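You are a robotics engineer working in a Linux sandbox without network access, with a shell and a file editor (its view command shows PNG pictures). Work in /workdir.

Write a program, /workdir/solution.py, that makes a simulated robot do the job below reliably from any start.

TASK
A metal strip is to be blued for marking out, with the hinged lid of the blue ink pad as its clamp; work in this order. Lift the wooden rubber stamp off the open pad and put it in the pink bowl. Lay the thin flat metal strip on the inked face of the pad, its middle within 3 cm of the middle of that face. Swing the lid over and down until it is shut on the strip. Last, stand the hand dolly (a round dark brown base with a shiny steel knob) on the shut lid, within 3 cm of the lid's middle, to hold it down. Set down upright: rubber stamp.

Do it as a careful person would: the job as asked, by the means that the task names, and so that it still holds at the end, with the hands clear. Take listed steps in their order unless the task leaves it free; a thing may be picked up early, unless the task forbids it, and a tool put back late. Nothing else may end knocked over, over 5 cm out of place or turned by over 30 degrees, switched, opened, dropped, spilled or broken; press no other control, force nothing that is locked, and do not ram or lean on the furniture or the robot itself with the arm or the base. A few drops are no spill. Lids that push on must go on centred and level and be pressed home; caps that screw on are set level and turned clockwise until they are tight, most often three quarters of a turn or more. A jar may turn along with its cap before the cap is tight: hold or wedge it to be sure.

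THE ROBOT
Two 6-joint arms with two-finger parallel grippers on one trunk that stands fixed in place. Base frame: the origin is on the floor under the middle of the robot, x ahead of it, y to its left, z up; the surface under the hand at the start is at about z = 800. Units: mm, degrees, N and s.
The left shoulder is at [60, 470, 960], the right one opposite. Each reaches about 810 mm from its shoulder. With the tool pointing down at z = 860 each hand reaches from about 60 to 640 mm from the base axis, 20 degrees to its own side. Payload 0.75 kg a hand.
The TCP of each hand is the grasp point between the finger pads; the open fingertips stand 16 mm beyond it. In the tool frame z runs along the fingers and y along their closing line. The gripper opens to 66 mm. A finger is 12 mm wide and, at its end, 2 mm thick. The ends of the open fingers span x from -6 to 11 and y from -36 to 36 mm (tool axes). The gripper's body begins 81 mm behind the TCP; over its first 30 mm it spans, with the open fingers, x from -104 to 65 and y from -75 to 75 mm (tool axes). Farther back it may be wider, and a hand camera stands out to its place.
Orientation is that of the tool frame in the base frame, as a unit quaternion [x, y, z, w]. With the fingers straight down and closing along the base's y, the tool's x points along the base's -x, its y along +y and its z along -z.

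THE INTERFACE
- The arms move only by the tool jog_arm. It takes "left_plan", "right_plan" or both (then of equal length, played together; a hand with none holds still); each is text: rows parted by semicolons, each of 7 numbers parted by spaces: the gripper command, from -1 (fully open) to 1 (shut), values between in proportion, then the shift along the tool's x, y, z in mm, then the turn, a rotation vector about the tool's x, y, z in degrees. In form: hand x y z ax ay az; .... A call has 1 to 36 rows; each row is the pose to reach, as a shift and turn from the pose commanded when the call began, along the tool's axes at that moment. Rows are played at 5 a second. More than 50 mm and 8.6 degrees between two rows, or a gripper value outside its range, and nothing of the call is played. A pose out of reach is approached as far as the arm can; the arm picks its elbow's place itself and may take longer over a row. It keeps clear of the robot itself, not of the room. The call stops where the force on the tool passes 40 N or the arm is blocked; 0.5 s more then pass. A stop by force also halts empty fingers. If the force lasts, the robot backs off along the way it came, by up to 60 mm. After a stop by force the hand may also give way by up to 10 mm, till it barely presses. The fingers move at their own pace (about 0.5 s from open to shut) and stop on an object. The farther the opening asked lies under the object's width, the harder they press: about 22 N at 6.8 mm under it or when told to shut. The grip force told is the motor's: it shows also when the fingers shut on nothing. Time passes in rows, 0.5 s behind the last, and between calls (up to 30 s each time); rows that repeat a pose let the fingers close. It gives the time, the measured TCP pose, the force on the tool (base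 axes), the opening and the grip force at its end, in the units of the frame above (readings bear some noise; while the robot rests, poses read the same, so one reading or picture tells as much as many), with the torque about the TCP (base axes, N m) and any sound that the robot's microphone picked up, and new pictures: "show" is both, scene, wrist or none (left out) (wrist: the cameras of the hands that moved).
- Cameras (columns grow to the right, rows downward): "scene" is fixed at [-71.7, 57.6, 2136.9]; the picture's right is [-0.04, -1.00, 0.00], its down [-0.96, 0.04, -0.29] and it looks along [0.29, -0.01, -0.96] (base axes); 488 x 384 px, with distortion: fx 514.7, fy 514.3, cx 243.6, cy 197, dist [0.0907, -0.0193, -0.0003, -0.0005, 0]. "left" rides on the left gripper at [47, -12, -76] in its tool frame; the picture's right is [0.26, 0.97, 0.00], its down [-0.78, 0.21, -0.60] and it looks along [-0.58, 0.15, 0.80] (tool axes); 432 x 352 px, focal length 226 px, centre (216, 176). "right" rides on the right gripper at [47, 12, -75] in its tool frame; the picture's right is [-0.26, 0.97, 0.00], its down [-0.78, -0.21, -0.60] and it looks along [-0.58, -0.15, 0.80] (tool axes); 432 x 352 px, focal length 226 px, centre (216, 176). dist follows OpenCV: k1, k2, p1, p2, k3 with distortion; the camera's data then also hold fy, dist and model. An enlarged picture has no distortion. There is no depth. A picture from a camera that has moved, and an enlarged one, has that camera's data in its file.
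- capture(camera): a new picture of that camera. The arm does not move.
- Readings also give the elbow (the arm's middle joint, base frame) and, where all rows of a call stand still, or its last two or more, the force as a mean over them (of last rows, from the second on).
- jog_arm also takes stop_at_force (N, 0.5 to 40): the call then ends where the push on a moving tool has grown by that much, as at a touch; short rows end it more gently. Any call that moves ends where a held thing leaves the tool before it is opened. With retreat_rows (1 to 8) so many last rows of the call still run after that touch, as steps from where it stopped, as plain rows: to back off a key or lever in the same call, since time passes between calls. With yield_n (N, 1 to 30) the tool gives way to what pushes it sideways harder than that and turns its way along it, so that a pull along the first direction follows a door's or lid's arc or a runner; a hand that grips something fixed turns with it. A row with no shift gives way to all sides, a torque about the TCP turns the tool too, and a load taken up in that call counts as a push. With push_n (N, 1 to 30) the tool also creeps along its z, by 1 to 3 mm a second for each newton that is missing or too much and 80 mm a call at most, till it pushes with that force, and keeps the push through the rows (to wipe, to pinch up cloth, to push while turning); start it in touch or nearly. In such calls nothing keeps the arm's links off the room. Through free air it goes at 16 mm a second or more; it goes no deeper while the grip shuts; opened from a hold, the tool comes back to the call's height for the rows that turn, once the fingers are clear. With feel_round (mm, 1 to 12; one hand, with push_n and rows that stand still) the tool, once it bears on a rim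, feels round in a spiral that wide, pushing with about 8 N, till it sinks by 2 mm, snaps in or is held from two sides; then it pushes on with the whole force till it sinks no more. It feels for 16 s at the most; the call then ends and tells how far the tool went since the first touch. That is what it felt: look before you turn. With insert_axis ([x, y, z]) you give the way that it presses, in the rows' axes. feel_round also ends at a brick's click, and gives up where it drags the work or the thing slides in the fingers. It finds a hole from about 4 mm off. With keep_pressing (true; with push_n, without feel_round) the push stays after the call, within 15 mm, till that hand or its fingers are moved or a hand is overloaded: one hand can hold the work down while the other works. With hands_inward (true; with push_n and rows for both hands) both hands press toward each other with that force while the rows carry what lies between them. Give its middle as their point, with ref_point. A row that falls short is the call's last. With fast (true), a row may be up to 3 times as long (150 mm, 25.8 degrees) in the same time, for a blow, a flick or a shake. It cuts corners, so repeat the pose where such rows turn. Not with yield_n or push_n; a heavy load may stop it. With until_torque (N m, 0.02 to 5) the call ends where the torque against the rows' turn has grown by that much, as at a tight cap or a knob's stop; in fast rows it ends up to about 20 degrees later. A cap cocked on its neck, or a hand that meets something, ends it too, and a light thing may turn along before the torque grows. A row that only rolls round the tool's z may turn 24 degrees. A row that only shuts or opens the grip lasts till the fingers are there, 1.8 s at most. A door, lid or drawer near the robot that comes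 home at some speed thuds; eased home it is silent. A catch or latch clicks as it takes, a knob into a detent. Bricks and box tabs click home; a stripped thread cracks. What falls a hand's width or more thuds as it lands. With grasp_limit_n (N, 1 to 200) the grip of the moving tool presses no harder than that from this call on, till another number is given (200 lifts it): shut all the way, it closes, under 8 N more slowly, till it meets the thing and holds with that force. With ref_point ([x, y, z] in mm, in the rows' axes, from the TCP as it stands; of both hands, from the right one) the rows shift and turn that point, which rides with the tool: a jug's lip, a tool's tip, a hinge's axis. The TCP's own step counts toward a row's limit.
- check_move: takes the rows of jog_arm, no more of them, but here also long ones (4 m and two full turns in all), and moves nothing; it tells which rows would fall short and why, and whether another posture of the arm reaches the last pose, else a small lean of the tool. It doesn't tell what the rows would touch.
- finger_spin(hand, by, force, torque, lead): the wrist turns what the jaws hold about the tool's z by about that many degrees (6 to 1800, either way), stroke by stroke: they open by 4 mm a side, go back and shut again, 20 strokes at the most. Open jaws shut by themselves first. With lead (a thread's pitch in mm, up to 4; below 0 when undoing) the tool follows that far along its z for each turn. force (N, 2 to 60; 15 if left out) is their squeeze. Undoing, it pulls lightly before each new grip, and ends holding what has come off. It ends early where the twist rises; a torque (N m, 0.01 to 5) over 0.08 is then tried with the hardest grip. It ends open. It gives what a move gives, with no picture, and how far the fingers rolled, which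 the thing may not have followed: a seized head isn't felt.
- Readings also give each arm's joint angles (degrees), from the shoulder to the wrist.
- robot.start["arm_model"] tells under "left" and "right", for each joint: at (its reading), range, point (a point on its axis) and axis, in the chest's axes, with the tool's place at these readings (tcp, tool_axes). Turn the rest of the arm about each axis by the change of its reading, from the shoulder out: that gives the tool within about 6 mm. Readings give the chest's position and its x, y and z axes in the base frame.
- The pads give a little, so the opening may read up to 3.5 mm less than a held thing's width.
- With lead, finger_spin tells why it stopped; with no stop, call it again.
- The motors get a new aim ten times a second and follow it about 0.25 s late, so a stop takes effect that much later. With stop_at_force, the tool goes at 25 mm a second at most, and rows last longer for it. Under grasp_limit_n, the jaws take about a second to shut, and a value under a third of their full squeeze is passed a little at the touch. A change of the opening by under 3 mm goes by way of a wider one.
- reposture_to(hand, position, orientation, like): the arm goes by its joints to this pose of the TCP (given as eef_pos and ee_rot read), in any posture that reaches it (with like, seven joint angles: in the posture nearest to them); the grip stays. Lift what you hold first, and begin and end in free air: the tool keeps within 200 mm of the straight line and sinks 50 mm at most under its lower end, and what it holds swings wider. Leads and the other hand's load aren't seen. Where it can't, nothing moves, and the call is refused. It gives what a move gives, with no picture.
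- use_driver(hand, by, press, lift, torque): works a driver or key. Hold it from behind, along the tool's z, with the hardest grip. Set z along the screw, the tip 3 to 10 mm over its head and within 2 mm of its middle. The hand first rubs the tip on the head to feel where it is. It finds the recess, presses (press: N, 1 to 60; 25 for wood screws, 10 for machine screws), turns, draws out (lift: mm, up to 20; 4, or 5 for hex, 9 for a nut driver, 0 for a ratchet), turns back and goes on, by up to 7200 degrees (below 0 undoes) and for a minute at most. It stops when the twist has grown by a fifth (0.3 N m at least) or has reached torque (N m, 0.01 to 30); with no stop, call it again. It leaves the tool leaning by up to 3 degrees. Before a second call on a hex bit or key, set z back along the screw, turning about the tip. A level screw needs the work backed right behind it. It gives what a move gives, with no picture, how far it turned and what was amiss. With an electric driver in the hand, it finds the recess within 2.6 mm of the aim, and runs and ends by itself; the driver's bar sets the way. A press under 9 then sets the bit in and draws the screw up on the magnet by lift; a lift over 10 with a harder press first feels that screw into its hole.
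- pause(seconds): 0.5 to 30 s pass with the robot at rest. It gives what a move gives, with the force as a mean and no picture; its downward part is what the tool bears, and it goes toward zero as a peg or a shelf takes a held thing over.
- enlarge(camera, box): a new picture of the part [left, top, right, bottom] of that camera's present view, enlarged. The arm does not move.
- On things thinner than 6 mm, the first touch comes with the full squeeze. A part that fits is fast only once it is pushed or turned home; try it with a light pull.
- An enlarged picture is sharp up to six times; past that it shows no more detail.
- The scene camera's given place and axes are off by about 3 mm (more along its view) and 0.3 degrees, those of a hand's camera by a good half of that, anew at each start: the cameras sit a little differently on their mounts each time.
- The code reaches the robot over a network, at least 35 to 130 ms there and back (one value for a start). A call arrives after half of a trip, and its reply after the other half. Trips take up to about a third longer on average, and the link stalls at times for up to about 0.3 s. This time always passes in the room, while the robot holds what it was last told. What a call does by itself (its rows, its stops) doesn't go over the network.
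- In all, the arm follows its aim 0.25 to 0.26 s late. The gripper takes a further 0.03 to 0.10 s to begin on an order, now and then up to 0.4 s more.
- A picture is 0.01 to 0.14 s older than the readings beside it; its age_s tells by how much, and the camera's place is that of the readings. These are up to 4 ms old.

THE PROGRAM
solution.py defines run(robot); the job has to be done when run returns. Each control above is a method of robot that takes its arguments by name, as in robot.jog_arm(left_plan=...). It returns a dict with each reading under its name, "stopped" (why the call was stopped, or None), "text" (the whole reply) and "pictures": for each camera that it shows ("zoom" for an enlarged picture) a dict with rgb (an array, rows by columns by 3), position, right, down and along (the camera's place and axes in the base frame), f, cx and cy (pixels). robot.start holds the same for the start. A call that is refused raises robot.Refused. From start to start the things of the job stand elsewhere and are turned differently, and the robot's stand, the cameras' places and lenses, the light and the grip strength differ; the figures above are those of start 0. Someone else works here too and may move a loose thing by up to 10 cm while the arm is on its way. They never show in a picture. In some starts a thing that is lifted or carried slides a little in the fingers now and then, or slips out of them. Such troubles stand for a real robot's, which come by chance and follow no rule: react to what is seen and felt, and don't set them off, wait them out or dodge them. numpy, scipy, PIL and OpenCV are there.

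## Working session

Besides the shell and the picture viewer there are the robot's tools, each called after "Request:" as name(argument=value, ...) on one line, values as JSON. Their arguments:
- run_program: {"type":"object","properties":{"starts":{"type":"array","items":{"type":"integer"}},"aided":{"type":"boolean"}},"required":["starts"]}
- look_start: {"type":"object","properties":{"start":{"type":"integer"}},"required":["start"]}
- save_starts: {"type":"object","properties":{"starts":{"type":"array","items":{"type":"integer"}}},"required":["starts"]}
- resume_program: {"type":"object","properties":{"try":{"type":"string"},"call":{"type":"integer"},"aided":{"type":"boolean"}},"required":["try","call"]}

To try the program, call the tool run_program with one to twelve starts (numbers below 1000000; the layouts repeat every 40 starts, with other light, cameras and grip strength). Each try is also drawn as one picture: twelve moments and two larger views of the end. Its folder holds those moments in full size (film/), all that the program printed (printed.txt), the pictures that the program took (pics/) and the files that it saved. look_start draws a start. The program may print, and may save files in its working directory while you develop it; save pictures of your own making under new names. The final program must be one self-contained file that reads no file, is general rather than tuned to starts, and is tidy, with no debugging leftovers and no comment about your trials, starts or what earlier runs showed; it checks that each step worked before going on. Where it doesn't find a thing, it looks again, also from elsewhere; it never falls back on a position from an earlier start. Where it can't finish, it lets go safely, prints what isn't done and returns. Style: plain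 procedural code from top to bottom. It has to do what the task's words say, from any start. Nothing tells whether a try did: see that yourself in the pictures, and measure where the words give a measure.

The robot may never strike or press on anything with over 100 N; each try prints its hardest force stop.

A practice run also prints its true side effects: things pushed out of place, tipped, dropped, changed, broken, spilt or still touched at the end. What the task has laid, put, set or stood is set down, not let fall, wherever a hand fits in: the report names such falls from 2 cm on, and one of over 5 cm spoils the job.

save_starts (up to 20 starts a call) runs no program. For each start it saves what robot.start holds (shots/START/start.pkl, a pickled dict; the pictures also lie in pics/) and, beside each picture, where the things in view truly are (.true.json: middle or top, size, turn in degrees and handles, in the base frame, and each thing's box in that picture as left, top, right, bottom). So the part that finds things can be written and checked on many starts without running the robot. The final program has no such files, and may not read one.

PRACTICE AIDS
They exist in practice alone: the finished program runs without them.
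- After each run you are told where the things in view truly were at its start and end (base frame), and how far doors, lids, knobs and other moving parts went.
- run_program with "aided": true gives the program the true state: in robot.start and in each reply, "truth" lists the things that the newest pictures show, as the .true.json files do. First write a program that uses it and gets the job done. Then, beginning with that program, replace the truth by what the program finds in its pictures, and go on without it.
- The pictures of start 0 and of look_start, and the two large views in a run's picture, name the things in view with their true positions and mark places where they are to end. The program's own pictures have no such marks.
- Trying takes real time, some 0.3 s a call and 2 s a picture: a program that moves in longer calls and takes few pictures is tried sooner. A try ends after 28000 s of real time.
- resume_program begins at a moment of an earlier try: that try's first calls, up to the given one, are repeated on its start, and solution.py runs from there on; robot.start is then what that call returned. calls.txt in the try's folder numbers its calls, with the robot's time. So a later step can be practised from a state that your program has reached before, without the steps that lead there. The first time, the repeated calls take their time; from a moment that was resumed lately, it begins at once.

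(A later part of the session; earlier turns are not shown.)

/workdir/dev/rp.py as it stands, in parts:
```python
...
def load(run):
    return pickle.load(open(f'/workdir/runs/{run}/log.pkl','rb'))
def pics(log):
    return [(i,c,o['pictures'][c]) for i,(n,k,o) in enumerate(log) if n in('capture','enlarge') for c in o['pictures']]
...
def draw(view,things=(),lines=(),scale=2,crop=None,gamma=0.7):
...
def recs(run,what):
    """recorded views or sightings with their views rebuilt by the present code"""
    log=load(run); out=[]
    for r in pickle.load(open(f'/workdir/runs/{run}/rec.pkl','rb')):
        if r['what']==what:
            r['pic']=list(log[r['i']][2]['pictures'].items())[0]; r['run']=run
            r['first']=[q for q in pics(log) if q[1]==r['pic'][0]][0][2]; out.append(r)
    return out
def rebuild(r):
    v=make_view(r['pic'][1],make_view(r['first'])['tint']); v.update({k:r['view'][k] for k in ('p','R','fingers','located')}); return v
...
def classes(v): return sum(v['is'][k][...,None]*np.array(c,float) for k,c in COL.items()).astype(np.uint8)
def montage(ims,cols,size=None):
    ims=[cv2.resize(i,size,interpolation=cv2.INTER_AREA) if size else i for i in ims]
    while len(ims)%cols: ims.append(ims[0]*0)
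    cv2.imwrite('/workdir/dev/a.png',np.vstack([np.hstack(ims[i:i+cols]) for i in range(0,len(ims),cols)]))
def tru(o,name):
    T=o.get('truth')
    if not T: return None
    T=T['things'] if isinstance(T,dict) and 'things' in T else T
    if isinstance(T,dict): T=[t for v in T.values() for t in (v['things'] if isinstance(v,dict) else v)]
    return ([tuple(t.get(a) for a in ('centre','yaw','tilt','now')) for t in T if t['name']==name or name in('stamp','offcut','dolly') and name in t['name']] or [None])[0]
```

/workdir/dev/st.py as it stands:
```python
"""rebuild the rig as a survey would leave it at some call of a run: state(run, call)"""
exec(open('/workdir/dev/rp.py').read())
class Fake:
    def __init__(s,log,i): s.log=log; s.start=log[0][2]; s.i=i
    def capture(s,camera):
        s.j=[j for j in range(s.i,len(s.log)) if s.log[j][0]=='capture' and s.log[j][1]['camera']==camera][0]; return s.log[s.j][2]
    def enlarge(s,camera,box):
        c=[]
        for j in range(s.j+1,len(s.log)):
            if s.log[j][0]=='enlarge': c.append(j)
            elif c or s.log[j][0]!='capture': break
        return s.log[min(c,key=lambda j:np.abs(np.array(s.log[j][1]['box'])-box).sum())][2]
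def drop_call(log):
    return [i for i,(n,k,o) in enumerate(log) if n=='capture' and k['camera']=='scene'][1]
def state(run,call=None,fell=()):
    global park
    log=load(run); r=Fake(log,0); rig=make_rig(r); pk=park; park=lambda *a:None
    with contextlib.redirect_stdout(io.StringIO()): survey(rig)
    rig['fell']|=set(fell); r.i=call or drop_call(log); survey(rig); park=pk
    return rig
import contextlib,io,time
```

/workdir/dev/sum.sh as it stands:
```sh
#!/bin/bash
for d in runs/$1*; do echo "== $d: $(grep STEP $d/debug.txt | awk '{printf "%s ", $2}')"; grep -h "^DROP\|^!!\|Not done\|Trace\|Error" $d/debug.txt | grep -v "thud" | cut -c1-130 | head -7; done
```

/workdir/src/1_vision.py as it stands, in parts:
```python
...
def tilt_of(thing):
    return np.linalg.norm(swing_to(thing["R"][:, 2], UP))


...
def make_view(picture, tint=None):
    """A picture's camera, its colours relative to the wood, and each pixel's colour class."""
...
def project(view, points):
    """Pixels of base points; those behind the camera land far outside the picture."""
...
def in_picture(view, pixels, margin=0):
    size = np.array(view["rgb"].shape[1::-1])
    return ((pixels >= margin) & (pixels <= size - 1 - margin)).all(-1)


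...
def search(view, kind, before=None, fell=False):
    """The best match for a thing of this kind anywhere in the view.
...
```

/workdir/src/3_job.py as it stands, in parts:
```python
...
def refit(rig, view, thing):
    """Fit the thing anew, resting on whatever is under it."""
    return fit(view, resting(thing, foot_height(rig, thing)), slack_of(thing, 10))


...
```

Request:
run_program(starts=[203,209,222,223,224,225,226,227,228,229], aided=true)

```text
start 203: the program ran to its end; ended at 491 s after 289 calls; force stops 0; side effects: none; picture: runs/034_start203/film.png
truly, at the start (base frame, mm): rubber stamp middle [341.0, 100.0, 851.0], turned -90.0 degrees; pink bowl top [514.0, -37.0, 804.0], turned 56.0 degrees; aluminium offcut middle [471.0, 213.0, 801.0], turned -90.0 degrees; ink pad middle [351.0, 100.0, 806.0], turned -90.0 degrees; ink pad lid middle [412.0, 100.0, 841.0], turned to 120.6 degrees (shut 0.0, open 170.0); hand dolly middle [303.0, -28.0, 831.0], turned -83.0 degrees; pink bowl middle [514.0, -37.0, 828.0], turned 56.0 degrees; wood chip middle [501.0, 270.0, 802.0], turned -90.0 degrees
truly, at the end (base frame, mm): rubber stamp middle [515.0, -37.0, 842.0], turned 117.0 degrees; pink bowl top [513.0, -37.0, 804.0], turned 56.0 degrees; ink pad middle [354.0, 102.0, 806.0], turned -88.0 degrees; ink pad lid middle [353.0, 102.0, 816.0], turned to 0.6 degrees (shut 0.0, open 170.0); hand dolly middle [356.0, 101.0, 850.0], turned -80.0 degrees; wood chip middle [501.0, 270.0, 802.0], turned -90.0 degrees
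truly, parts that move: ink pad lid turns from 0 (shut) to 170 (open) degrees: 120.6 at the start, 0.4 to 125.4 on the way, 0.6 at the end

start 209: the program ran to its end; ended at 389 s after 259 calls; force stops 0; side effects: none; picture: runs/034_start209/film.png
truly, at the start (base frame, mm): rubber stamp middle [490.0, 11.0, 851.0], turned -90.0 degrees; pink bowl top [638.0, -132.0, 804.0], turned -87.0 degrees; aluminium offcut middle [569.0, 126.0, 801.0], turned -90.0 degrees; ink pad middle [500.0, 11.0, 806.0], turned -90.0 degrees; ink pad lid middle [561.0, 11.0, 841.0], turned to 120.6 degrees (shut 0.0, open 170.0); hand dolly middle [352.0, -96.0, 831.0], turned -5.0 degrees; pink bowl middle [638.0, -132.0, 828.0], turned -87.0 degrees
truly, at the end (base frame, mm): rubber stamp middle [643.0, -132.0, 842.0], turned -59.0 degrees; ink pad middle [498.0, 12.0, 806.0], turned -90.0 degrees; ink pad lid middle [498.0, 12.0, 817.0], turned to 0.6 degrees (shut 0.0, open 170.0); hand dolly middle [496.0, 15.0, 850.0], turned 66.0 degrees
truly, parts that move: ink pad lid turns from 0 (shut) to 170 (open) degrees: 120.6 at the start, 0.3 to 122.5 on the way, 0.6 at the end

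start 222: the program ran to its end; ended at 232 s after 177 calls; force stops 0; side effects: none; picture: runs/034_start222/film.png
truly, at the start (base frame, mm): rubber stamp middle [479.0, -50.0, 851.0], turned -90.0 degrees; pink bowl top [655.0, -196.0, 804.0], turned -149.0 degrees; aluminium offcut middle [441.0, 109.0, 801.0], turned -90.0 degrees; ink pad middle [489.0, -50.0, 806.0], turned -90.0 degrees; ink pad lid middle [550.0, -50.0, 841.0], turned to 120.6 degrees (shut 0.0, open 170.0); hand dolly middle [343.0, -186.0, 831.0], turned 34.0 degrees; wood chip middle [639.0, 120.0, 802.0], turned -90.0 degrees
truly, at the end (base frame, mm): rubber stamp middle [657.0, -198.0, 842.0], turned -102.0 degrees; aluminium offcut middle [481.0, -51.0, 814.0], turned -70.0 degrees; ink pad middle [482.0, -51.0, 806.0], turned -90.0 degrees; ink pad lid middle [481.0, -51.0, 817.0], turned to 0.6 degrees (shut 0.0, open 170.0); hand dolly middle [484.0, -52.0, 850.0], turned 33.0 degrees
truly, parts that move: ink pad lid turns from 0 (shut) to 170 (open) degrees: 120.6 at the start, 0.3 to 122.8 on the way, 0.6 at the end

start 223: the program ran to its end; ended at 350 s after 180 calls; force stops 0; side effects: none; picture: runs/034_start223/film.png
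truly, at the start (base frame, mm): rubber stamp middle [474.0, 50.0, 851.0], turned -90.0 degrees; pink bowl top [670.0, -169.0, 804.0], turned 107.0 degrees; aluminium offcut middle [555.0, 231.0, 801.0], turned -90.0 degrees; ink pad middle [484.0, 50.0, 806.0], turned -90.0 degrees; ink pad lid middle [545.0, 50.0, 841.0], turned to 120.6 degrees (shut 0.0, open 170.0); hand dolly middle [358.0, -161.0, 831.0], turned -118.0 degrees; wood chip middle [634.0, 220.0, 802.0], turned -90.0 degrees; pink bowl middle [670.0, -169.0, 828.0], turned 107.0 degrees
truly, at the end (base frame, mm): rubber stamp middle [316.0, 3.0, 838.0], turned 133.0 degrees; pink bowl top [641.0, -175.0, 804.0], turned 111.0 degrees; aluminium offcut middle [555.0, 231.0, 801.0], turned -90.0 degrees; ink pad middle [484.0, 49.0, 806.0], turned -90.0 degrees; ink pad lid middle [545.0, 49.0, 840.0], turned to 120.7 degrees (shut 0.0, open 170.0); hand dolly middle [358.0, -161.0, 831.0], turned -118.0 degrees
truly, parts that move: ink pad lid turns from 0 (shut) to 170 (open) degrees: 120.6 at the start, 120.6 to 120.7 on the way, 120.7 at the end

start 224: the program ran to its end; ended at 228 s after 183 calls; force stops 0; side effects: none; picture: runs/034_start224/film.png
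truly, at the start (base frame, mm): rubber stamp middle [328.0, 50.0, 851.0], turned -90.0 degrees; pink bowl top [542.0, -162.0, 804.0], turned -36.0 degrees; aluminium offcut middle [355.0, 267.0, 801.0], turned -90.0 degrees; ink pad middle [338.0, 50.0, 806.0], turned -90.0 degrees; ink pad lid middle [399.0, 50.0, 841.0], turned to 120.6 degrees (shut 0.0, open 170.0); hand dolly middle [272.0, -195.0, 831.0], turned -111.0 degrees; wood chip middle [488.0, 220.0, 802.0], turned -90.0 degrees; pink bowl middle [542.0, -162.0, 828.0], turned -36.0 degrees
truly, at the end (base frame, mm): rubber stamp middle [537.0, -158.0, 842.0], turned -119.0 degrees; ink pad middle [338.0, 50.0, 806.0], turned -90.0 degrees; ink pad lid middle [337.0, 50.0, 817.0], turned to 0.7 degrees (shut 0.0, open 170.0); hand dolly middle [339.0, 49.0, 850.0], turned -88.0 degrees; wood chip middle [488.0, 220.0, 802.0], turned -90.0 degrees; large loaf tin set middle [645.0, -500.0, 855.0], turned -90.0 degrees
truly, parts that move: ink pad lid turns from 0 (shut) to 170 (open) degrees: 120.6 at the start, 0.3 to 121 on the way, 0.7 at the end

start 225: the program ran to its end; ended at 302 s after 215 calls; force stops 0; side effects: none; picture: runs/034_start225/film.png
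truly, at the start (base frame, mm): rubber stamp middle [337.0, 100.0, 851.0], turned -90.0 degrees; pink bowl top [516.0, -59.0, 804.0], turned 17.0 degrees; aluminium offcut middle [309.0, 302.0, 801.0], turned -90.0 degrees; ink pad middle [347.0, 100.0, 806.0], turned -90.0 degrees; ink pad lid middle [408.0, 100.0, 841.0], turned to 120.6 degrees (shut 0.0, open 170.0); hand dolly middle [312.0, -77.0, 831.0], turned -52.0 degrees; pink bowl middle [516.0, -59.0, 828.0], turned 17.0 degrees; wood chip middle [497.0, 270.0, 802.0], turned -90.0 degrees
truly, at the end (base frame, mm): rubber stamp middle [511.0, -61.0, 842.0], turned -66.0 degrees; pink bowl top [516.0, -60.0, 804.0], turned 17.0 degrees; ink pad middle [349.0, 110.0, 806.0], turned -90.0 degrees; ink pad lid middle [348.0, 110.0, 816.0], turned to 0.6 degrees (shut 0.0, open 170.0); hand dolly middle [343.0, 109.0, 850.0], turned -41.0 degrees; wood chip middle [497.0, 270.0, 802.0], turned -90.0 degrees
truly, parts that move: ink pad lid turns from 0 (shut) to 170 (open) degrees: 120.6 at the start, 0.3 to 124 on the way, 0.6 at the end

start 226: the program ran to its end; ended at 377 s after 244 calls; force stops 0; side effects: none; picture: runs/034_start226/film.png
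truly, at the start (base frame, mm): rubber stamp middle [560.0, -50.0, 851.0], turned -90.0 degrees; pink bowl top [704.0, -230.0, 804.0], turned 177.0 degrees; aluminium offcut middle [650.0, 178.0, 801.0], turned -90.0 degrees; ink pad middle [570.0, -50.0, 806.0], turned -90.0 degrees; ink pad lid middle [631.0, -50.0, 841.0], turned to 120.6 degrees (shut 0.0, open 170.0); hand dolly middle [433.0, -293.0, 831.0], turned -139.0 degrees; wood chip middle [720.0, 120.0, 802.0], turned -90.0 degrees; pink bowl middle [704.0, -230.0, 828.0], turned 177.0 degrees
truly, at the end (base frame, mm): rubber stamp middle [714.0, -234.0, 842.0], turned 117.0 degrees; pink bowl top [713.0, -233.0, 804.0], turned 178.0 degrees; aluminium offcut middle [574.0, -50.0, 814.0], turned -135.0 degrees; ink pad middle [572.0, -48.0, 806.0], turned -90.0 degrees; ink pad lid middle [571.0, -48.0, 817.0], turned to 0.6 degrees (shut 0.0, open 170.0); hand dolly middle [568.0, -49.0, 850.0], turned -117.0 degrees
truly, parts that move: ink pad lid turns from 0 (shut) to 170 (open) degrees: 120.6 at the start, 0.3 to 121.2 on the way, 0.6 at the end

start 227: the program ran to its end; ended at 324 s after 231 calls; force stops 0; side effects: none; picture: runs/034_start227/film.png
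truly, at the start (base frame, mm): rubber stamp middle [277.0, 0.0, 851.0], turned -90.0 degrees; pink bowl top [474.0, -180.0, 804.0], turned 45.0 degrees; aluminium offcut middle [209.0, 268.0, 801.0], turned -90.0 degrees; ink pad middle [287.0, 0.0, 806.0], turned -90.0 degrees; ink pad lid middle [348.0, 0.0, 841.0], turned to 120.6 degrees (shut 0.0, open 170.0); hand dolly middle [220.0, -221.0, 831.0], turned -27.0 degrees; wood chip middle [437.0, 170.0, 802.0], turned -90.0 degrees; pink bowl middle [474.0, -180.0, 828.0], turned 45.0 degrees
truly, at the end (base frame, mm): rubber stamp middle [474.0, -178.0, 842.0], turned -117.0 degrees; pink bowl top [475.0, -180.0, 804.0], turned 45.0 degrees; ink pad middle [284.0, 8.0, 806.0], turned -93.0 degrees; ink pad lid middle [284.0, 8.0, 817.0], turned to 0.7 degrees (shut 0.0, open 170.0); hand dolly middle [285.0, 12.0, 850.0], turned -109.0 degrees; wood chip middle [437.0, 170.0, 802.0], turned -90.0 degrees; pink bowl middle [475.0, -180.0, 828.0], turned 45.0 degrees; large loaf tin set middle [645.0, -550.0, 855.0], turned -90.0 degrees
truly, parts that move: ink pad lid turns from 0 (shut) to 170 (open) degrees: 120.6 at the start, 0.3 to 123 on the way, 0.7 at the end

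start 228: the program ran to its end; ended at 248 s after 185 calls; force stops 0; side effects: none; picture: runs/034_start228/film.png
truly, at the start (base frame, mm): rubber stamp middle [440.0, 144.0, 851.0], turned -90.0 degrees; pink bowl top [598.0, -147.0, 804.0], turned -116.0 degrees; aluminium offcut middle [453.0, 280.0, 801.0], turned -90.0 degrees; ink pad middle [450.0, 144.0, 806.0], turned -90.0 degrees; ink pad lid middle [511.0, 144.0, 841.0], turned to 120.6 degrees (shut 0.0, open 170.0); hand dolly middle [273.0, -66.0, 831.0], turned 100.0 degrees; pink bowl middle [598.0, -147.0, 828.0], turned -116.0 degrees
truly, at the end (base frame, mm): rubber stamp middle [595.0, -146.0, 842.0], turned -114.0 degrees; ink pad middle [456.0, 144.0, 806.0], turned -90.0 degrees; ink pad lid middle [455.0, 144.0, 817.0], turned to 0.7 degrees (shut 0.0, open 170.0); hand dolly middle [460.0, 144.0, 850.0], turned 132.0 degrees
truly, parts that move: ink pad lid turns from 0 (shut) to 170 (open) degrees: 120.6 at the start, 0.3 to 122 on the way, 0.7 at the end

start 229: the program ran to its end; ended at 317 s after 216 calls; force stops 0; side effects: none; picture: runs/034_start229/film.png
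truly, at the start (base frame, mm): rubber stamp middle [406.0, 50.0, 851.0], turned -90.0 degrees; pink bowl top [578.0, -119.0, 804.0], turned 175.0 degrees; aluminium offcut middle [387.0, 187.0, 801.0], turned -90.0 degrees; ink pad middle [416.0, 50.0, 806.0], turned -90.0 degrees; ink pad lid middle [477.0, 50.0, 841.0], turned to 120.6 degrees (shut 0.0, open 170.0); hand dolly middle [391.0, -68.0, 831.0], turned -58.0 degrees; pink bowl middle [578.0, -119.0, 828.0], turned 175.0 degrees; wood chip middle [566.0, 220.0, 802.0], turned -90.0 degrees
truly, at the end (base frame, mm): rubber stamp middle [576.0, -121.0, 842.0], turned -51.0 degrees; ink pad middle [417.0, 50.0, 806.0], turned -90.0 degrees; ink pad lid middle [416.0, 50.0, 816.0], turned to 0.6 degrees (shut 0.0, open 170.0); hand dolly middle [421.0, 51.0, 850.0], turned -14.0 degrees
truly, parts that move: ink pad lid turns from 0 (shut) to 170 (open) degrees: 120.6 at the start, 0.4 to 121.9 on the way, 0.6 at the end
```

```bash
cd /workdir && dev/sum.sh 034
```

```text
== runs/034_start203: stamp stamp stamp stamp stamp stamp stamp stamp strip lid lid dolly dolly 
DROP stamp 0.78 [470. -20. 939.] [([358.0, 44.0, 825.0], 135.0, 83)]
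DROP dolly 0.67 [348.  88. 895.] [([337.0, 64.0, 850.0], -85.0, 0)]
== runs/034_start209: stamp stamp stamp strip lid lid dolly dolly dolly 
DROP stamp 0.29 [488. -80. 894.] [([407.0, -52.0, 815.0], -78.0, 90)]
DROP dolly 0.79 [482.  -2. 909.] [([377.0, -27.0, 823.0], 176.0, 107)]
== runs/034_start222: stamp stamp strip lid lid dolly dolly 
DROP stamp 0.38 [ 534. -166.  894.] [([506.0, -153.0, 838.0], -98.0, 0)]
DROP dolly 0.85 [482. -49. 901.] [([459.0, -68.0, 850.0], 34.0, 1)]
== runs/034_start223: stamp stamp stamp stamp stamp stamp stamp stamp 
DROP stamp 0.89 [ 661. -163.  930.] [([678.0, -161.0, 819.0], -109.0, 90)]
!! 34 right hand out of reach, approached as far as the arm can: row 1 (row 1: joint 2 at its end (1 is at the shoulder); short by
!! 36 right hand out of reach, approached as far as the arm can: row 1 (row 1: joint 2 at its end (1 is at the shoulder); short by
!! 55 right hand out of reach, approached as far as the arm can: row 1 (row 1: joint 2 at its end (1 is at the shoulder); short by
Not done: the stamp does not stand in the bowl
Not done: the strip does not lie on the pad
Not done: the lid is not shut
== runs/034_start224: stamp stamp strip lid lid dolly dolly 
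DROP stamp 0.54 [ 420. -103.  918.] [([403.0, -96.0, 838.0], -104.0, 0)]
DROP dolly 0.63 [324.  -1. 887.] [([295.0, -42.0, 831.0], -97.0, 0)]
== runs/034_start225: stamp stamp strip lid lid dolly dolly dolly 
DROP stamp 0.6 [432. -31. 940.] [([398.0, -23.0, 838.0], -102.0, 0)]
DROP dolly 0.72 [345.  62. 944.] [([336.0, 28.0, 841.0], -35.0, 25)]
== runs/034_start226: stamp stamp stamp stamp strip lid lid dolly dolly 
DROP stamp 0.67 [ 656. -198.  942.] [([580.0, -240.0, 822.0], 69.0, 110)]
DROP dolly 0.85 [562. -61. 921.] [([550.0, -90.0, 850.0], -139.0, 1)]
== runs/034_start227: stamp stamp strip strip lid lid dolly dolly dolly 
DROP stamp 0.5 [ 355. -128.  904.] [([343.0, -130.0, 838.0], -105.0, 0)]
!! 63 left hand out of reach, approached as far as the arm can: row 6 (row 6: the arm would meet the robot's body; short by 9.0 mm
!! 64 left hand out of reach, approached as far as the arm can: row 3 (row 3: the arm would meet the robot's body; short by 4.0 mm
!! 65 left hand out of reach, approached as far as the arm can: row 1 (row 1: the arm would meet the robot's body; short by 4.0 mm
!! 66 left hand out of reach, approached as far as the arm can: row 1 (row 1: the arm would meet the robot's body; short by 4.0 mm
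!! 67 left hand out of reach, approached as far as the arm can: row 1 (row 1: the arm would meet the robot's body; short by 3.0 mm
DROP dolly 0.75 [275. -40. 896.] [([263.0, -74.0, 841.0], -17.0, 25)]
== runs/034_start228: stamp stamp strip lid lid dolly dolly 
DROP stamp 0.66 [531. -65. 942.] [([517.0, -49.0, 838.0], -106.0, 0)]
!! stopped 144 stopped in row 12 (left hand): the held thing left the tool; the commanded pose is now the measured one
DROP dolly 0.73 [384.  13. 885.] [([337.0, -23.0, 831.0], 110.0, 0)]
== runs/034_start229: stamp stamp stamp strip lid lid dolly dolly 
DROP stamp 0.88 [ 583. -113.  930.] [([579.0, -128.0, 819.0], -116.0, 90)]
DROP dolly 0.96 [419.  55. 927.] [([411.0, 34.0, 850.0], -16.0, 1)]
```

```bash
cd /workdir && for n in 223 203; do echo "== $n"; sed -n '/^DROP/,/STEP strip/p' runs/034_start$n/debug.txt | grep -v "scene pad\|scene strip\|scene dolly\|locate\|scene bowl\|hang [1235]" | cut -c1-125 | head -52; done
```

```text
== 223
DROP stamp 0.89 [ 661. -163.  930.] [([678.0, -161.0, 819.0], -109.0, 90)]
  LOST
  scene stamp [ 645.9 -145.5  833. ] 72.4 0.0 0.87 [ 93.3 -32.   16.5]
STEP stamp 2 clock 38.1
pick stamp right 166.4 z [ 64.    6.  -76.6] 28.0 54.0 [400. -40. 800.]
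  sight stamp [ -5.9  -0.7 -17.8] [-7.2  2.4 -5.4] 0.83
!! 34 right hand out of reach, approached as far as the arm can: row 1 (row 1: joint 2 at its end (1 is at the shoulder); sho
!! 36 right hand out of reach, approached as far as the arm can: row 1 (row 1: joint 2 at its end (1 is at the shoulder); sho
  sight stamp [-14.1   5.4   1.2] [-1.3  1.7  1. ] 0.41
  scene stamp [ 644.1 -147.8  832.5] 70.5 0.0 0.84 [ 91.9 -35.3  17.4]
STEP stamp 3 clock 73.9
pick stamp right 166.1 z [ 64.    5.7 -76.6] 28.0 54.0 [400. -40. 800.]
  sight stamp [-3.1 -6.8 -7.4] [ 2.5 12.8  0.6] 0.84
!! 55 right hand out of reach, approached as far as the arm can: row 1 (row 1: joint 2 at its end (1 is at the shoulder); sho
  scene stamp [ 623.9 -162.8  832.6] 69.5 0.0 0.86 [ 91.8 -36.2  16.4]
STEP stamp 4 clock 119.5
pick stamp right 137.6 z [ 58.6   4.8 -80.9] 28.0 54.0 [400. -40. 800.]
  sight stamp [ -5.4  -1.5 -17.2] [-6.5  3.  -4.6] 0.85
  sight stamp [-9.  -0.2  0.2] [3.  0.6 5.1] 0.54
  scene stamp [ 623.9 -162.8  832.5] 69.5 0.0 0.86 [ 91.8 -36.2  16.5]
STEP stamp 5 clock 150.8
pick stamp right 140.1 z [ 58.6   4.8 -80.9] 28.0 54.0 [400. -40. 800.]
  sight stamp [-3.3 -7.7 -3.5] [ 2.2 15.5  1.1] 0.85
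  sight stamp [-2.2 -2.8 -6.7] [ 4.4 -4.4  1.8] 0.51
  scene stamp [ 619.4 -165.7  832.1] 69.4 0.0 0.86 [ 91.8 -36.2  16.1]
STEP stamp 6 clock 193.0
pick stamp right 150.6 z [ 52.8   4.2 -84.8] 28.0 54.0 [400. -40. 800.]
  sight stamp [ -4.9  -2.7 -15.8] [-7.7  4.1 -3.5] 0.87
  sight stamp [10.  -2.1 -9.7] [ 0.  -5.7  1.9] 0.51
  scene stamp [ 617.9 -171.9  818.5] -24.3 0.0 0.83 [ 93.2 -36.3   0. ]
STEP stamp 7 clock 225.6
pick stamp right 197.8 z [ 64.9 -24.8 -71.9] 28.0 54.0 [440. -80. 800.]
  sight stamp [ 2.5 -0.1 -1.5] [ 0.  -0.  -0.4] 0.94
  sight stamp [-3.5  5.   1.9] [ 0.   0.  -2.4] 0.84
  sight stamp [-3.5  5.9  2.6] [ 0.   0.  -1.8] 0.85
  miss [-0.2  1.4  1.3]
  width 51.5 27.8
  scene stamp [ 614.6 -167.3  818.5] -25.1 0.0 0.83 [ 91.5 -40.4   0. ]
STEP stamp 8 clock 267.2
pick stamp right 220.8 z [ 46.8   3.6 -88.3] 28.0 42.0 [320.   0. 800.]
  sight stamp [-0.4  1.7 -0.1] [ 0.   0.  -0.8] 0.85
  sight stamp [0.6 0.  0.6] [ 0.   0.  -0.2] 0.79
  miss [-0.2 -0.   0.8]
  width 27.8 28.1
  hang 8 113.5 0.89 28.3 [([308.0, 22.0, 882.0], -140.0, 114)]
  hold [ 1.8 -0.7  8.8] [7.5 2.2 1.8] 0.91 27.8
  hold [ 0.8 -1.7  9. ] [-0.   0.7  0.2] 0.93 27.8
  touch True [-1.8  1.1  1.9] tilt 0.1
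  scene stamp [315.1  -0.4 800. ] 43.4 0.0 0.82
Not done: the stamp does not stand in the bowl
Not done: the strip does not lie on the pad
Not done: the lid is not shut
== 203
DROP stamp 0.78 [470. -20. 939.] [([358.0, 44.0, 825.0], 135.0, 83)]
  LOST
  scene stamp [391.1  75.9 843.6] -45.0 0.0 0.71 [-70.3 -71.1   3. ]
STEP stamp 2 clock 38.4
pick stamp right 51.3 z [ 10.6   9.  -99. ] 28.0 54.0 [ 360. -120.  800.]
  sight stamp [-0.2 -1.4 -1.8] [-2.1 -2.7 -4.6] 0.39
  scene stamp [391.2  77.7 841.4] -44.3 0.0 0.74 [-68.3 -72.6   8. ]
STEP stamp 3 clock 65.4
pick stamp right 73.6 z [ 10.6   9.  -99. ] 28.0 54.0 [ 360. -120.  800.]
  sight stamp [-0.6 -2.9 -2.9] [-3.6 -3.5 -4.8] 0.38
  scene stamp [391.7  76.3 842. ] -45.9 0.0 0.75 [-70.8 -70.3   5.9]
STEP stamp 4 clock 95.5
pick stamp right 75.7 z [ 26.1  22.1 -94. ] 28.0 54.0 [ 360. -120.  800.]
  sight stamp [-0.8 -0.4 -6.4] [-3.2  1.2 -2.8] 0.6
  scene stamp [392.2  75.1 843.1] -47.1 0.0 0.73 [-72.6 -68.6   4.9]
STEP stamp 5 clock 139.4
pick stamp right 74.9 z [ 35.8  30.4 -88.3] 28.0 54.0 [ 360. -120.  800.]
  sight stamp [-1.9 -2.7  1.6] [ 1.8 -2.7  0.5] 0.3
  scene stamp [392.   74.8 842.7] -47.6 0.0 0.73 [-73.2 -67.9   5. ]
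STEP stamp 6 clock 167.7
pick stamp right 87.2 z [ 15.8  13.5 -97.8] 28.0 54.0 [ 360. -120.  800.]
  sight stamp [-0.8  2.  -6.6] [-3.9  1.2  0.3] 0.64
  sight stamp [ 4.4 -3.  -8.5] [-5.8 -0.2 -2.1] 0.45
  scene stamp [337.5  17.1 817.7] 85.8 0.0 0.85 [67.8 71.6 16.7]
STEP stamp 7 clock 215.2
pick stamp right 143.4 z [ 24.2  40.2 -88.3] 28.0 54.0 [ 360. -120.  800.]
  sight stamp [-1.1 -0.7  5.5] [-1.   2.7 -0.6] 0.89
  sight stamp [ 0.8  0.9 -2.5] [ 0.3 -1.3 -0.5] 0.74
  miss [ 2.1  1.1 -1.2]
  width 27.8 32.2
  hang 8 106.3 0.77 28.5 [([341.0, -146.0, 878.0], 136.0, 107)]
  hold [ 3.  -0.3  7.2] [-0.1 -0.3 -0.1] 0.97 27.8
  hold [3.5 0.4 8.8] [-2.9 -0.1  0.3] 0.96 27.8
  touch True [ 0.1  0.1 -0.4] tilt 0.8
  scene stamp [ 359.1 -122.4  800. ] 53.1 0.0 0.92
STEP stamp 8 clock 297.6
pick stamp right 30.7 z [ 14.4  38.1 -91.4] 28.0 54.0 [516.4 -31.  804. ]
  sight stamp [1.3 1.9 1. ] [ 0.   0.  -0.8] 0.98
  sight stamp [-0.1 -0.2 -0.5] [ 0.  -0.   0.4] 0.94
  miss [-0.7 -1.1 -0. ]
  width 26.6 33.2
  hold [ 4.3 -0.2  3. ] [-0.6 -0.6  0.2] 0.91 26.6
  hold [ 3.6 -0.5  4. ] [0.3 0.4 0.4] 0.92 26.6
  sight bowl [-0.2 -0.5 -0.3] [ 0. -0.  0.] 0.81
  touch True [ 2.2 -0.1  0.3] tilt 0.2
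  scene stamp [517.5 -31.6 804. ] 26.8 0.0 1.0
STEP strip 1 clock 333.1
DROP dolly 0.67 [348.  88. 895.] [([337.0, 64.0, 850.0], -85.0, 0)]
  LOST
  scene stamp [517.5 -31.6 804. ] 27.0 0.0 1.0
STEP dolly 2 clock 458.2
pick dolly left 0.0 z [   0.   -0. -100.] 36.0 62.0 [355.6 109.6 819. ]
```

```bash
cd /workdir && python - <<'EOF'
exec(open('dev/st.py').read())
ims=[]
for n,pos in ((223,[678,-161,819]),(203,[358,44,825])):
    run=f'034_start{n}'
    with contextlib.redirect_stdout(io.StringIO()): rig=state(run,fell=['stamp'])
    log=load(run); P=pics(log); tint=make_view(P[0][2])['tint']; i0=drop_call(log)
    z=[q for q in P if q[0]>i0 and q[1]=='zoom' and in_picture(v:=make_view(q[2],tint),project(v,np.array(pos,float)),60)][0]
    v=make_view(z[2],tint)
    ims.append(draw(v,[rig['things']['stamp']],scale=3,crop=(pos,420,400)))
    ims.append(draw(dict(v,rgb=classes(v)[:,:,::-1]),scale=3,crop=(pos,420,400),gamma=1))
    r=[r for r in recs(run,'sight') if r['i']>i0][0]
    ims.append(draw(rebuild(r),[r['thing']],scale=2,crop=(pos,420,400)))
montage(ims,3)
EOF
```

```text
(no output)
```

View /workdir/dev/a.png

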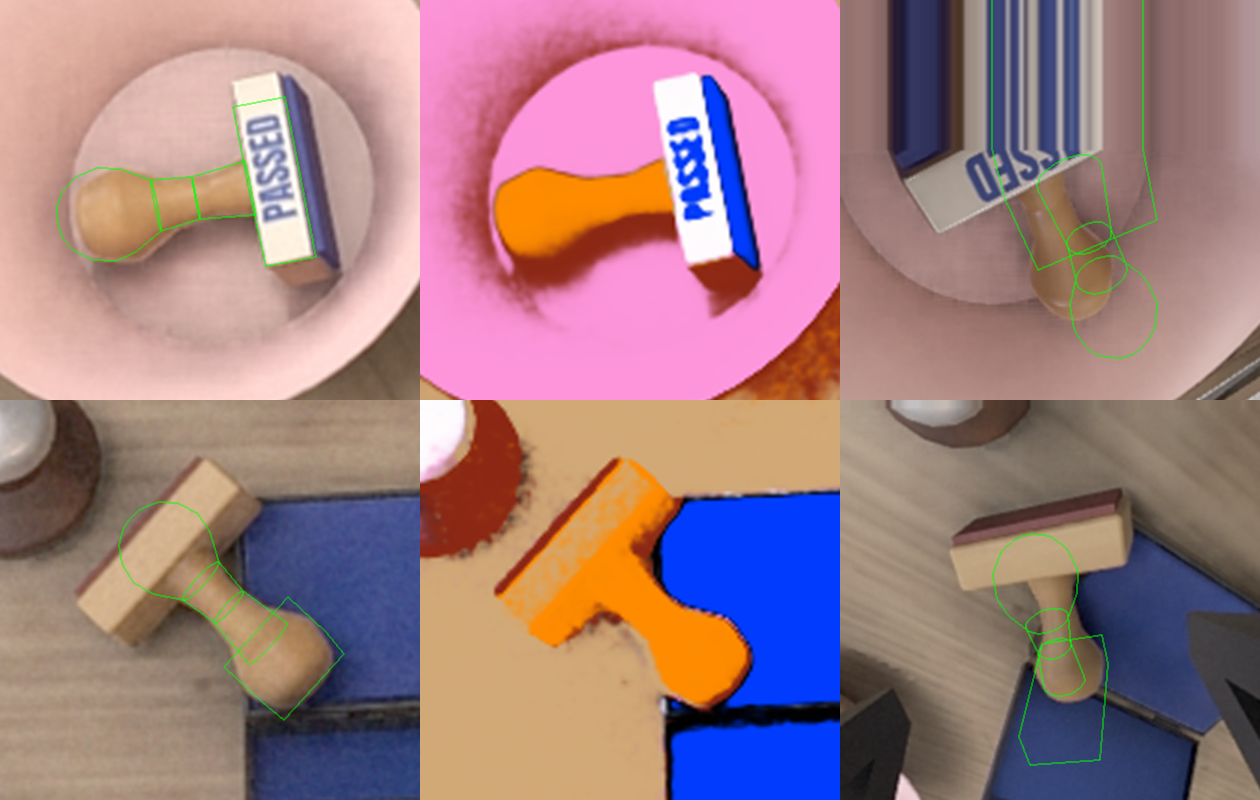

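```bash
cd /workdir && cat > dev/tf.py <<'EOF'
"""scene finding of fallen things against the truth"""
exec(open('/workdir/dev/st.py').read())
import os
from multiprocessing import Pool
MID={'stamp':38.5,'dolly':31.5}
def cases():
    out=[]
    for d in sorted(glob.glob('/workdir/runs/03[14-9]*')+glob.glob('/workdir/runs/04*')):
        run=os.path.basename(d)
        if not os.path.exists(d+'/log.pkl'): continue
        log=load(run); seen=set()
        for i,(n,k,o) in enumerate(log):
            if n=='capture' and k['camera']=='scene':
                for kind in MID:
                    t=tru(o,kind)
                    if t and t[2]>10 and (key:=(kind,round(t[0][0]/8),round(t[0][1]/8),round(t[2]/5))) not in seen:
                        seen.add(key); out.append((run,i,kind,t))
    return out
def one(c):
    run,i,kind,t=c
    with contextlib.redirect_stdout(io.StringIO()): rig=state(run,i,fell=[kind])
    th=rig['things'].get(kind)
    if not th: return f'{run} {i} {kind} tilt {t[2]} NOT FOUND'
    log=load(run); pad=np.array(tru(log[i][2],'ink pad')[0]); off=(rig['things']['pad']['p']-pad)*[1,1,0]
    e=th['p']+th['R'][:,2]*MID[kind]-t[0]-off
    bad=np.linalg.norm(e)>7 or abs(tilt_of(th)-t[2])>8
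    return f"{run} {i} {kind} tilt {t[2]}/{tilt_of(th):.0f} err {e} m {th['match']:.2f} {'L' if th['leaning'] else ''} {'BAD' if bad else ''}"
if __name__=='__main__':
    cv2.setNumThreads(1)
    with Pool(os.cpu_count()) as p: r=p.map(one,cases())
    print('\n'.join(l for l in r if 'all' in sys.argv or 'BAD' in l or 'NOT' in l)); print(len(r),'cases')
EOF
nproc; time python dev/tf.py all
```

```text
2
031_start201 26 stamp tilt 90/90 err [ 2.5 -2.  -0.5] m 0.82  
031_start202 26 stamp tilt 110 NOT FOUND
031_start203 25 stamp tilt 90/90 err [-0.4 -0.7 -0.5] m 0.99  
031_start205 24 stamp tilt 90/69 err [-4.1  1.1 15.8] m 0.67 L BAD
031_start207 26 stamp tilt 110 NOT FOUND
031_start209 23 stamp tilt 22/23 err [ 0.  -0.3 -1.9] m 0.97 L 
031_start209 48 stamp tilt 21/0 err [-0.6 10.6 -7.5] m 0.87  BAD
031_start210 24 stamp tilt 90/18 err [-9.4 12.  23.1] m 0.62 L BAD
034_start203 26 stamp tilt 83/88 err [ 2.1 -1.2 19.7] m 0.71 L BAD
034_start203 88 stamp tilt 82/80 err [-1.4 -0.2 -0.9] m 0.85 L 
034_start209 23 stamp tilt 90/90 err [-2.2 -1.5 -0.5] m 0.99  
034_start209 189 dolly tilt 107/102 err [ 0.5 -0.4  0.9] m 0.88 L 
034_start223 24 stamp tilt 90/81 err [ 0.8  4.8 20.3] m 0.87 L BAD
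034_start223 42 stamp tilt 90/80 err [ 1.5  5.3 20.2] m 0.84 L BAD
034_start223 61 stamp tilt 90/81 err [ 1.2  5.  19.9] m 0.86 L BAD
034_start223 96 stamp tilt 90/81 err [ 1.7  5.1 19.3] m 0.86 L BAD
034_start223 133 stamp tilt 90/80 err [ 1.8  5.2 19.9] m 0.83 L BAD
034_start225 145 dolly tilt 25/24 err [ 2.2 -2.9 -1.7] m 0.92 L 
034_start226 24 stamp tilt 110 NOT FOUND
034_start227 167 dolly tilt 25/28 err [ 2.3 -1.5 -2.4] m 0.89 L 
034_start229 24 stamp tilt 90/90 err [ 1.6 -1.7 -0.5] m 0.96  
21 cases
real	1m13.958s
user	2m8.004s
sys	0m1.868s
```

```bash
cd /workdir && cat > dev/tz.py <<'EOF'
"""search of fallen things in an enlarged view against the truth"""
exec(open('/workdir/dev/st.py').read())
import os
from multiprocessing import Pool
MID={'stamp':38.5,'dolly':31.5}
def cases():
    out={}
    for d in sorted(glob.glob('/workdir/runs/03[14-9]*')+glob.glob('/workdir/runs/04*')):
        run=os.path.basename(d)
        if not os.path.exists(d+'/log.pkl'): continue
        log=load(run); things=None
        for i,(n,k,o) in enumerate(log):
            if n=='enlarge':
                for kind in MID:
                    t=tru(o,kind)
                    if t and t[2]>10:
                        key=(run,kind,round(t[0][0]/25),round(t[0][1]/25),round(t[2]/10))
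                        pic=o['pictures']['zoom']; tint=make_view(pics(log)[0][2])['tint']
                        v=make_view(pic,tint); d0=np.linalg.norm(project(v,np.array(t[0],float))-np.array(pic['rgb'].shape[1::-1])/2)
                        if key not in out or d0<out[key][0]-20:
                            if things is None:
                                R=pickle.load(open(d+'/rec.pkl','rb')); things=R[0]['things']; off=(things['pad']['p']-tru(log[0][2],'ink pad')[0])*[1,1,0]
                            th=[r for r in R if r['what']=='view' and r['i']>i]; th=th[0]['things'] if th else things
                            out[key]=(d0,run,i,kind,t,pic,tint,{k:th[k] for k in('pad','bowl')},off)
    return list(out.values())
def one(c):
    d0,run,i,kind,t,pic,tint,things,off=c
    v=make_view(pic,tint); th=refit({'things':things},v,search(v,kind,None,True))
    e=th['p']+th['R'][:,2]*MID[kind]-t[0]-off
    bad=np.linalg.norm(e)>7 or abs(tilt_of(th)-t[2])>8
    return f"{run} {i} {kind} tilt {t[2]}/{tilt_of(th):.0f} err {e} m {th['match']:.2f} {'L' if th['leaning'] else ''} {'BAD' if bad else ''}",draw(v,[th],scale=2,crop=(t[0]+off,250,250)),draw(dict(v,rgb=classes(v)[:,:,::-1]),scale=2,crop=(t[0]+off,250,250),gamma=1)
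if __name__=='__main__':
    cv2.setNumThreads(1)
    if 'new' in sys.argv or not os.path.exists('/tmp/tz.pkl'): pickle.dump(cases(),open('/tmp/tz.pkl','wb'))
    with Pool(2) as p: r=p.map(one,pickle.load(open('/tmp/tz.pkl','rb')))
    s=[q for q in r if 'all' in sys.argv or 'BAD' in q[0]]
    print('\n'.join(q[0] for q in s)); print(len(r),'cases',sorted(float(q[0].split(' m ')[1][:4]) for q in r))
    b=[q for q in r if 'BAD' in q[0]][:10]
    if b: montage([im for q in b for im in q[1:]],4 if len(b)<5 else 6)
EOF
time python dev/tz.py all new
```

```text
031_start201 28 stamp tilt 90/90 err [ 2.7 -2.1 -0.5] m 0.81  
031_start202 36 stamp tilt 110/0 err [ 0.4 -2.6 16.5] m 0.58  BAD
031_start203 26 stamp tilt 90/90 err [-0.5 -0.4 -0.5] m 0.99  
031_start205 29 stamp tilt 90/65 err [-6.   2.  11.5] m 0.70 L BAD
031_start207 29 stamp tilt 110/20 err [-0.4 -6.6 17.5] m 0.56 L BAD
031_start209 24 stamp tilt 22/23 err [ 0.2 -0.3 -1.9] m 0.98 L 
031_start210 34 stamp tilt 90/18 err [-9.6 11.5 21.9] m 0.65 L BAD
034_start203 27 stamp tilt 83/88 err [ 2.4 -1.5 19.4] m 0.72 L BAD
034_start209 26 stamp tilt 90/90 err [-2.1 -0.9 -0.5] m 0.99  
034_start209 190 dolly tilt 107/102 err [-0.   0.1  0.8] m 0.88 L 
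034_start223 26 stamp tilt 90/80 err [ 0.5  5.1 20.4] m 0.87 L BAD
034_start223 44 stamp tilt 90/80 err [ 1.2  5.5 20.1] m 0.84 L BAD
034_start223 63 stamp tilt 90/81 err [ 1.   5.2 19.9] m 0.86 L BAD
034_start225 146 dolly tilt 25/24 err [-1.  -1.2 -1.9] m 0.92 L 
034_start226 34 stamp tilt 110/0 err [-2.2 -6.2 16.5] m 0.58  BAD
034_start227 168 dolly tilt 25/28 err [ 0.2 -1.7 -2.3] m 0.89 L 
034_start229 26 stamp tilt 90/90 err [ 1.6 -1.8 -0.5] m 0.96  
17 cases [0.56, 0.58, 0.58, 0.65, 0.7, 0.72, 0.81, 0.84, 0.86, 0.87, 0.88, 0.89, 0.92, 0.96, 0.98, 0.99, 0.99]
real	0m30.743s
user	0m44.425s
sys	0m0.364s
```

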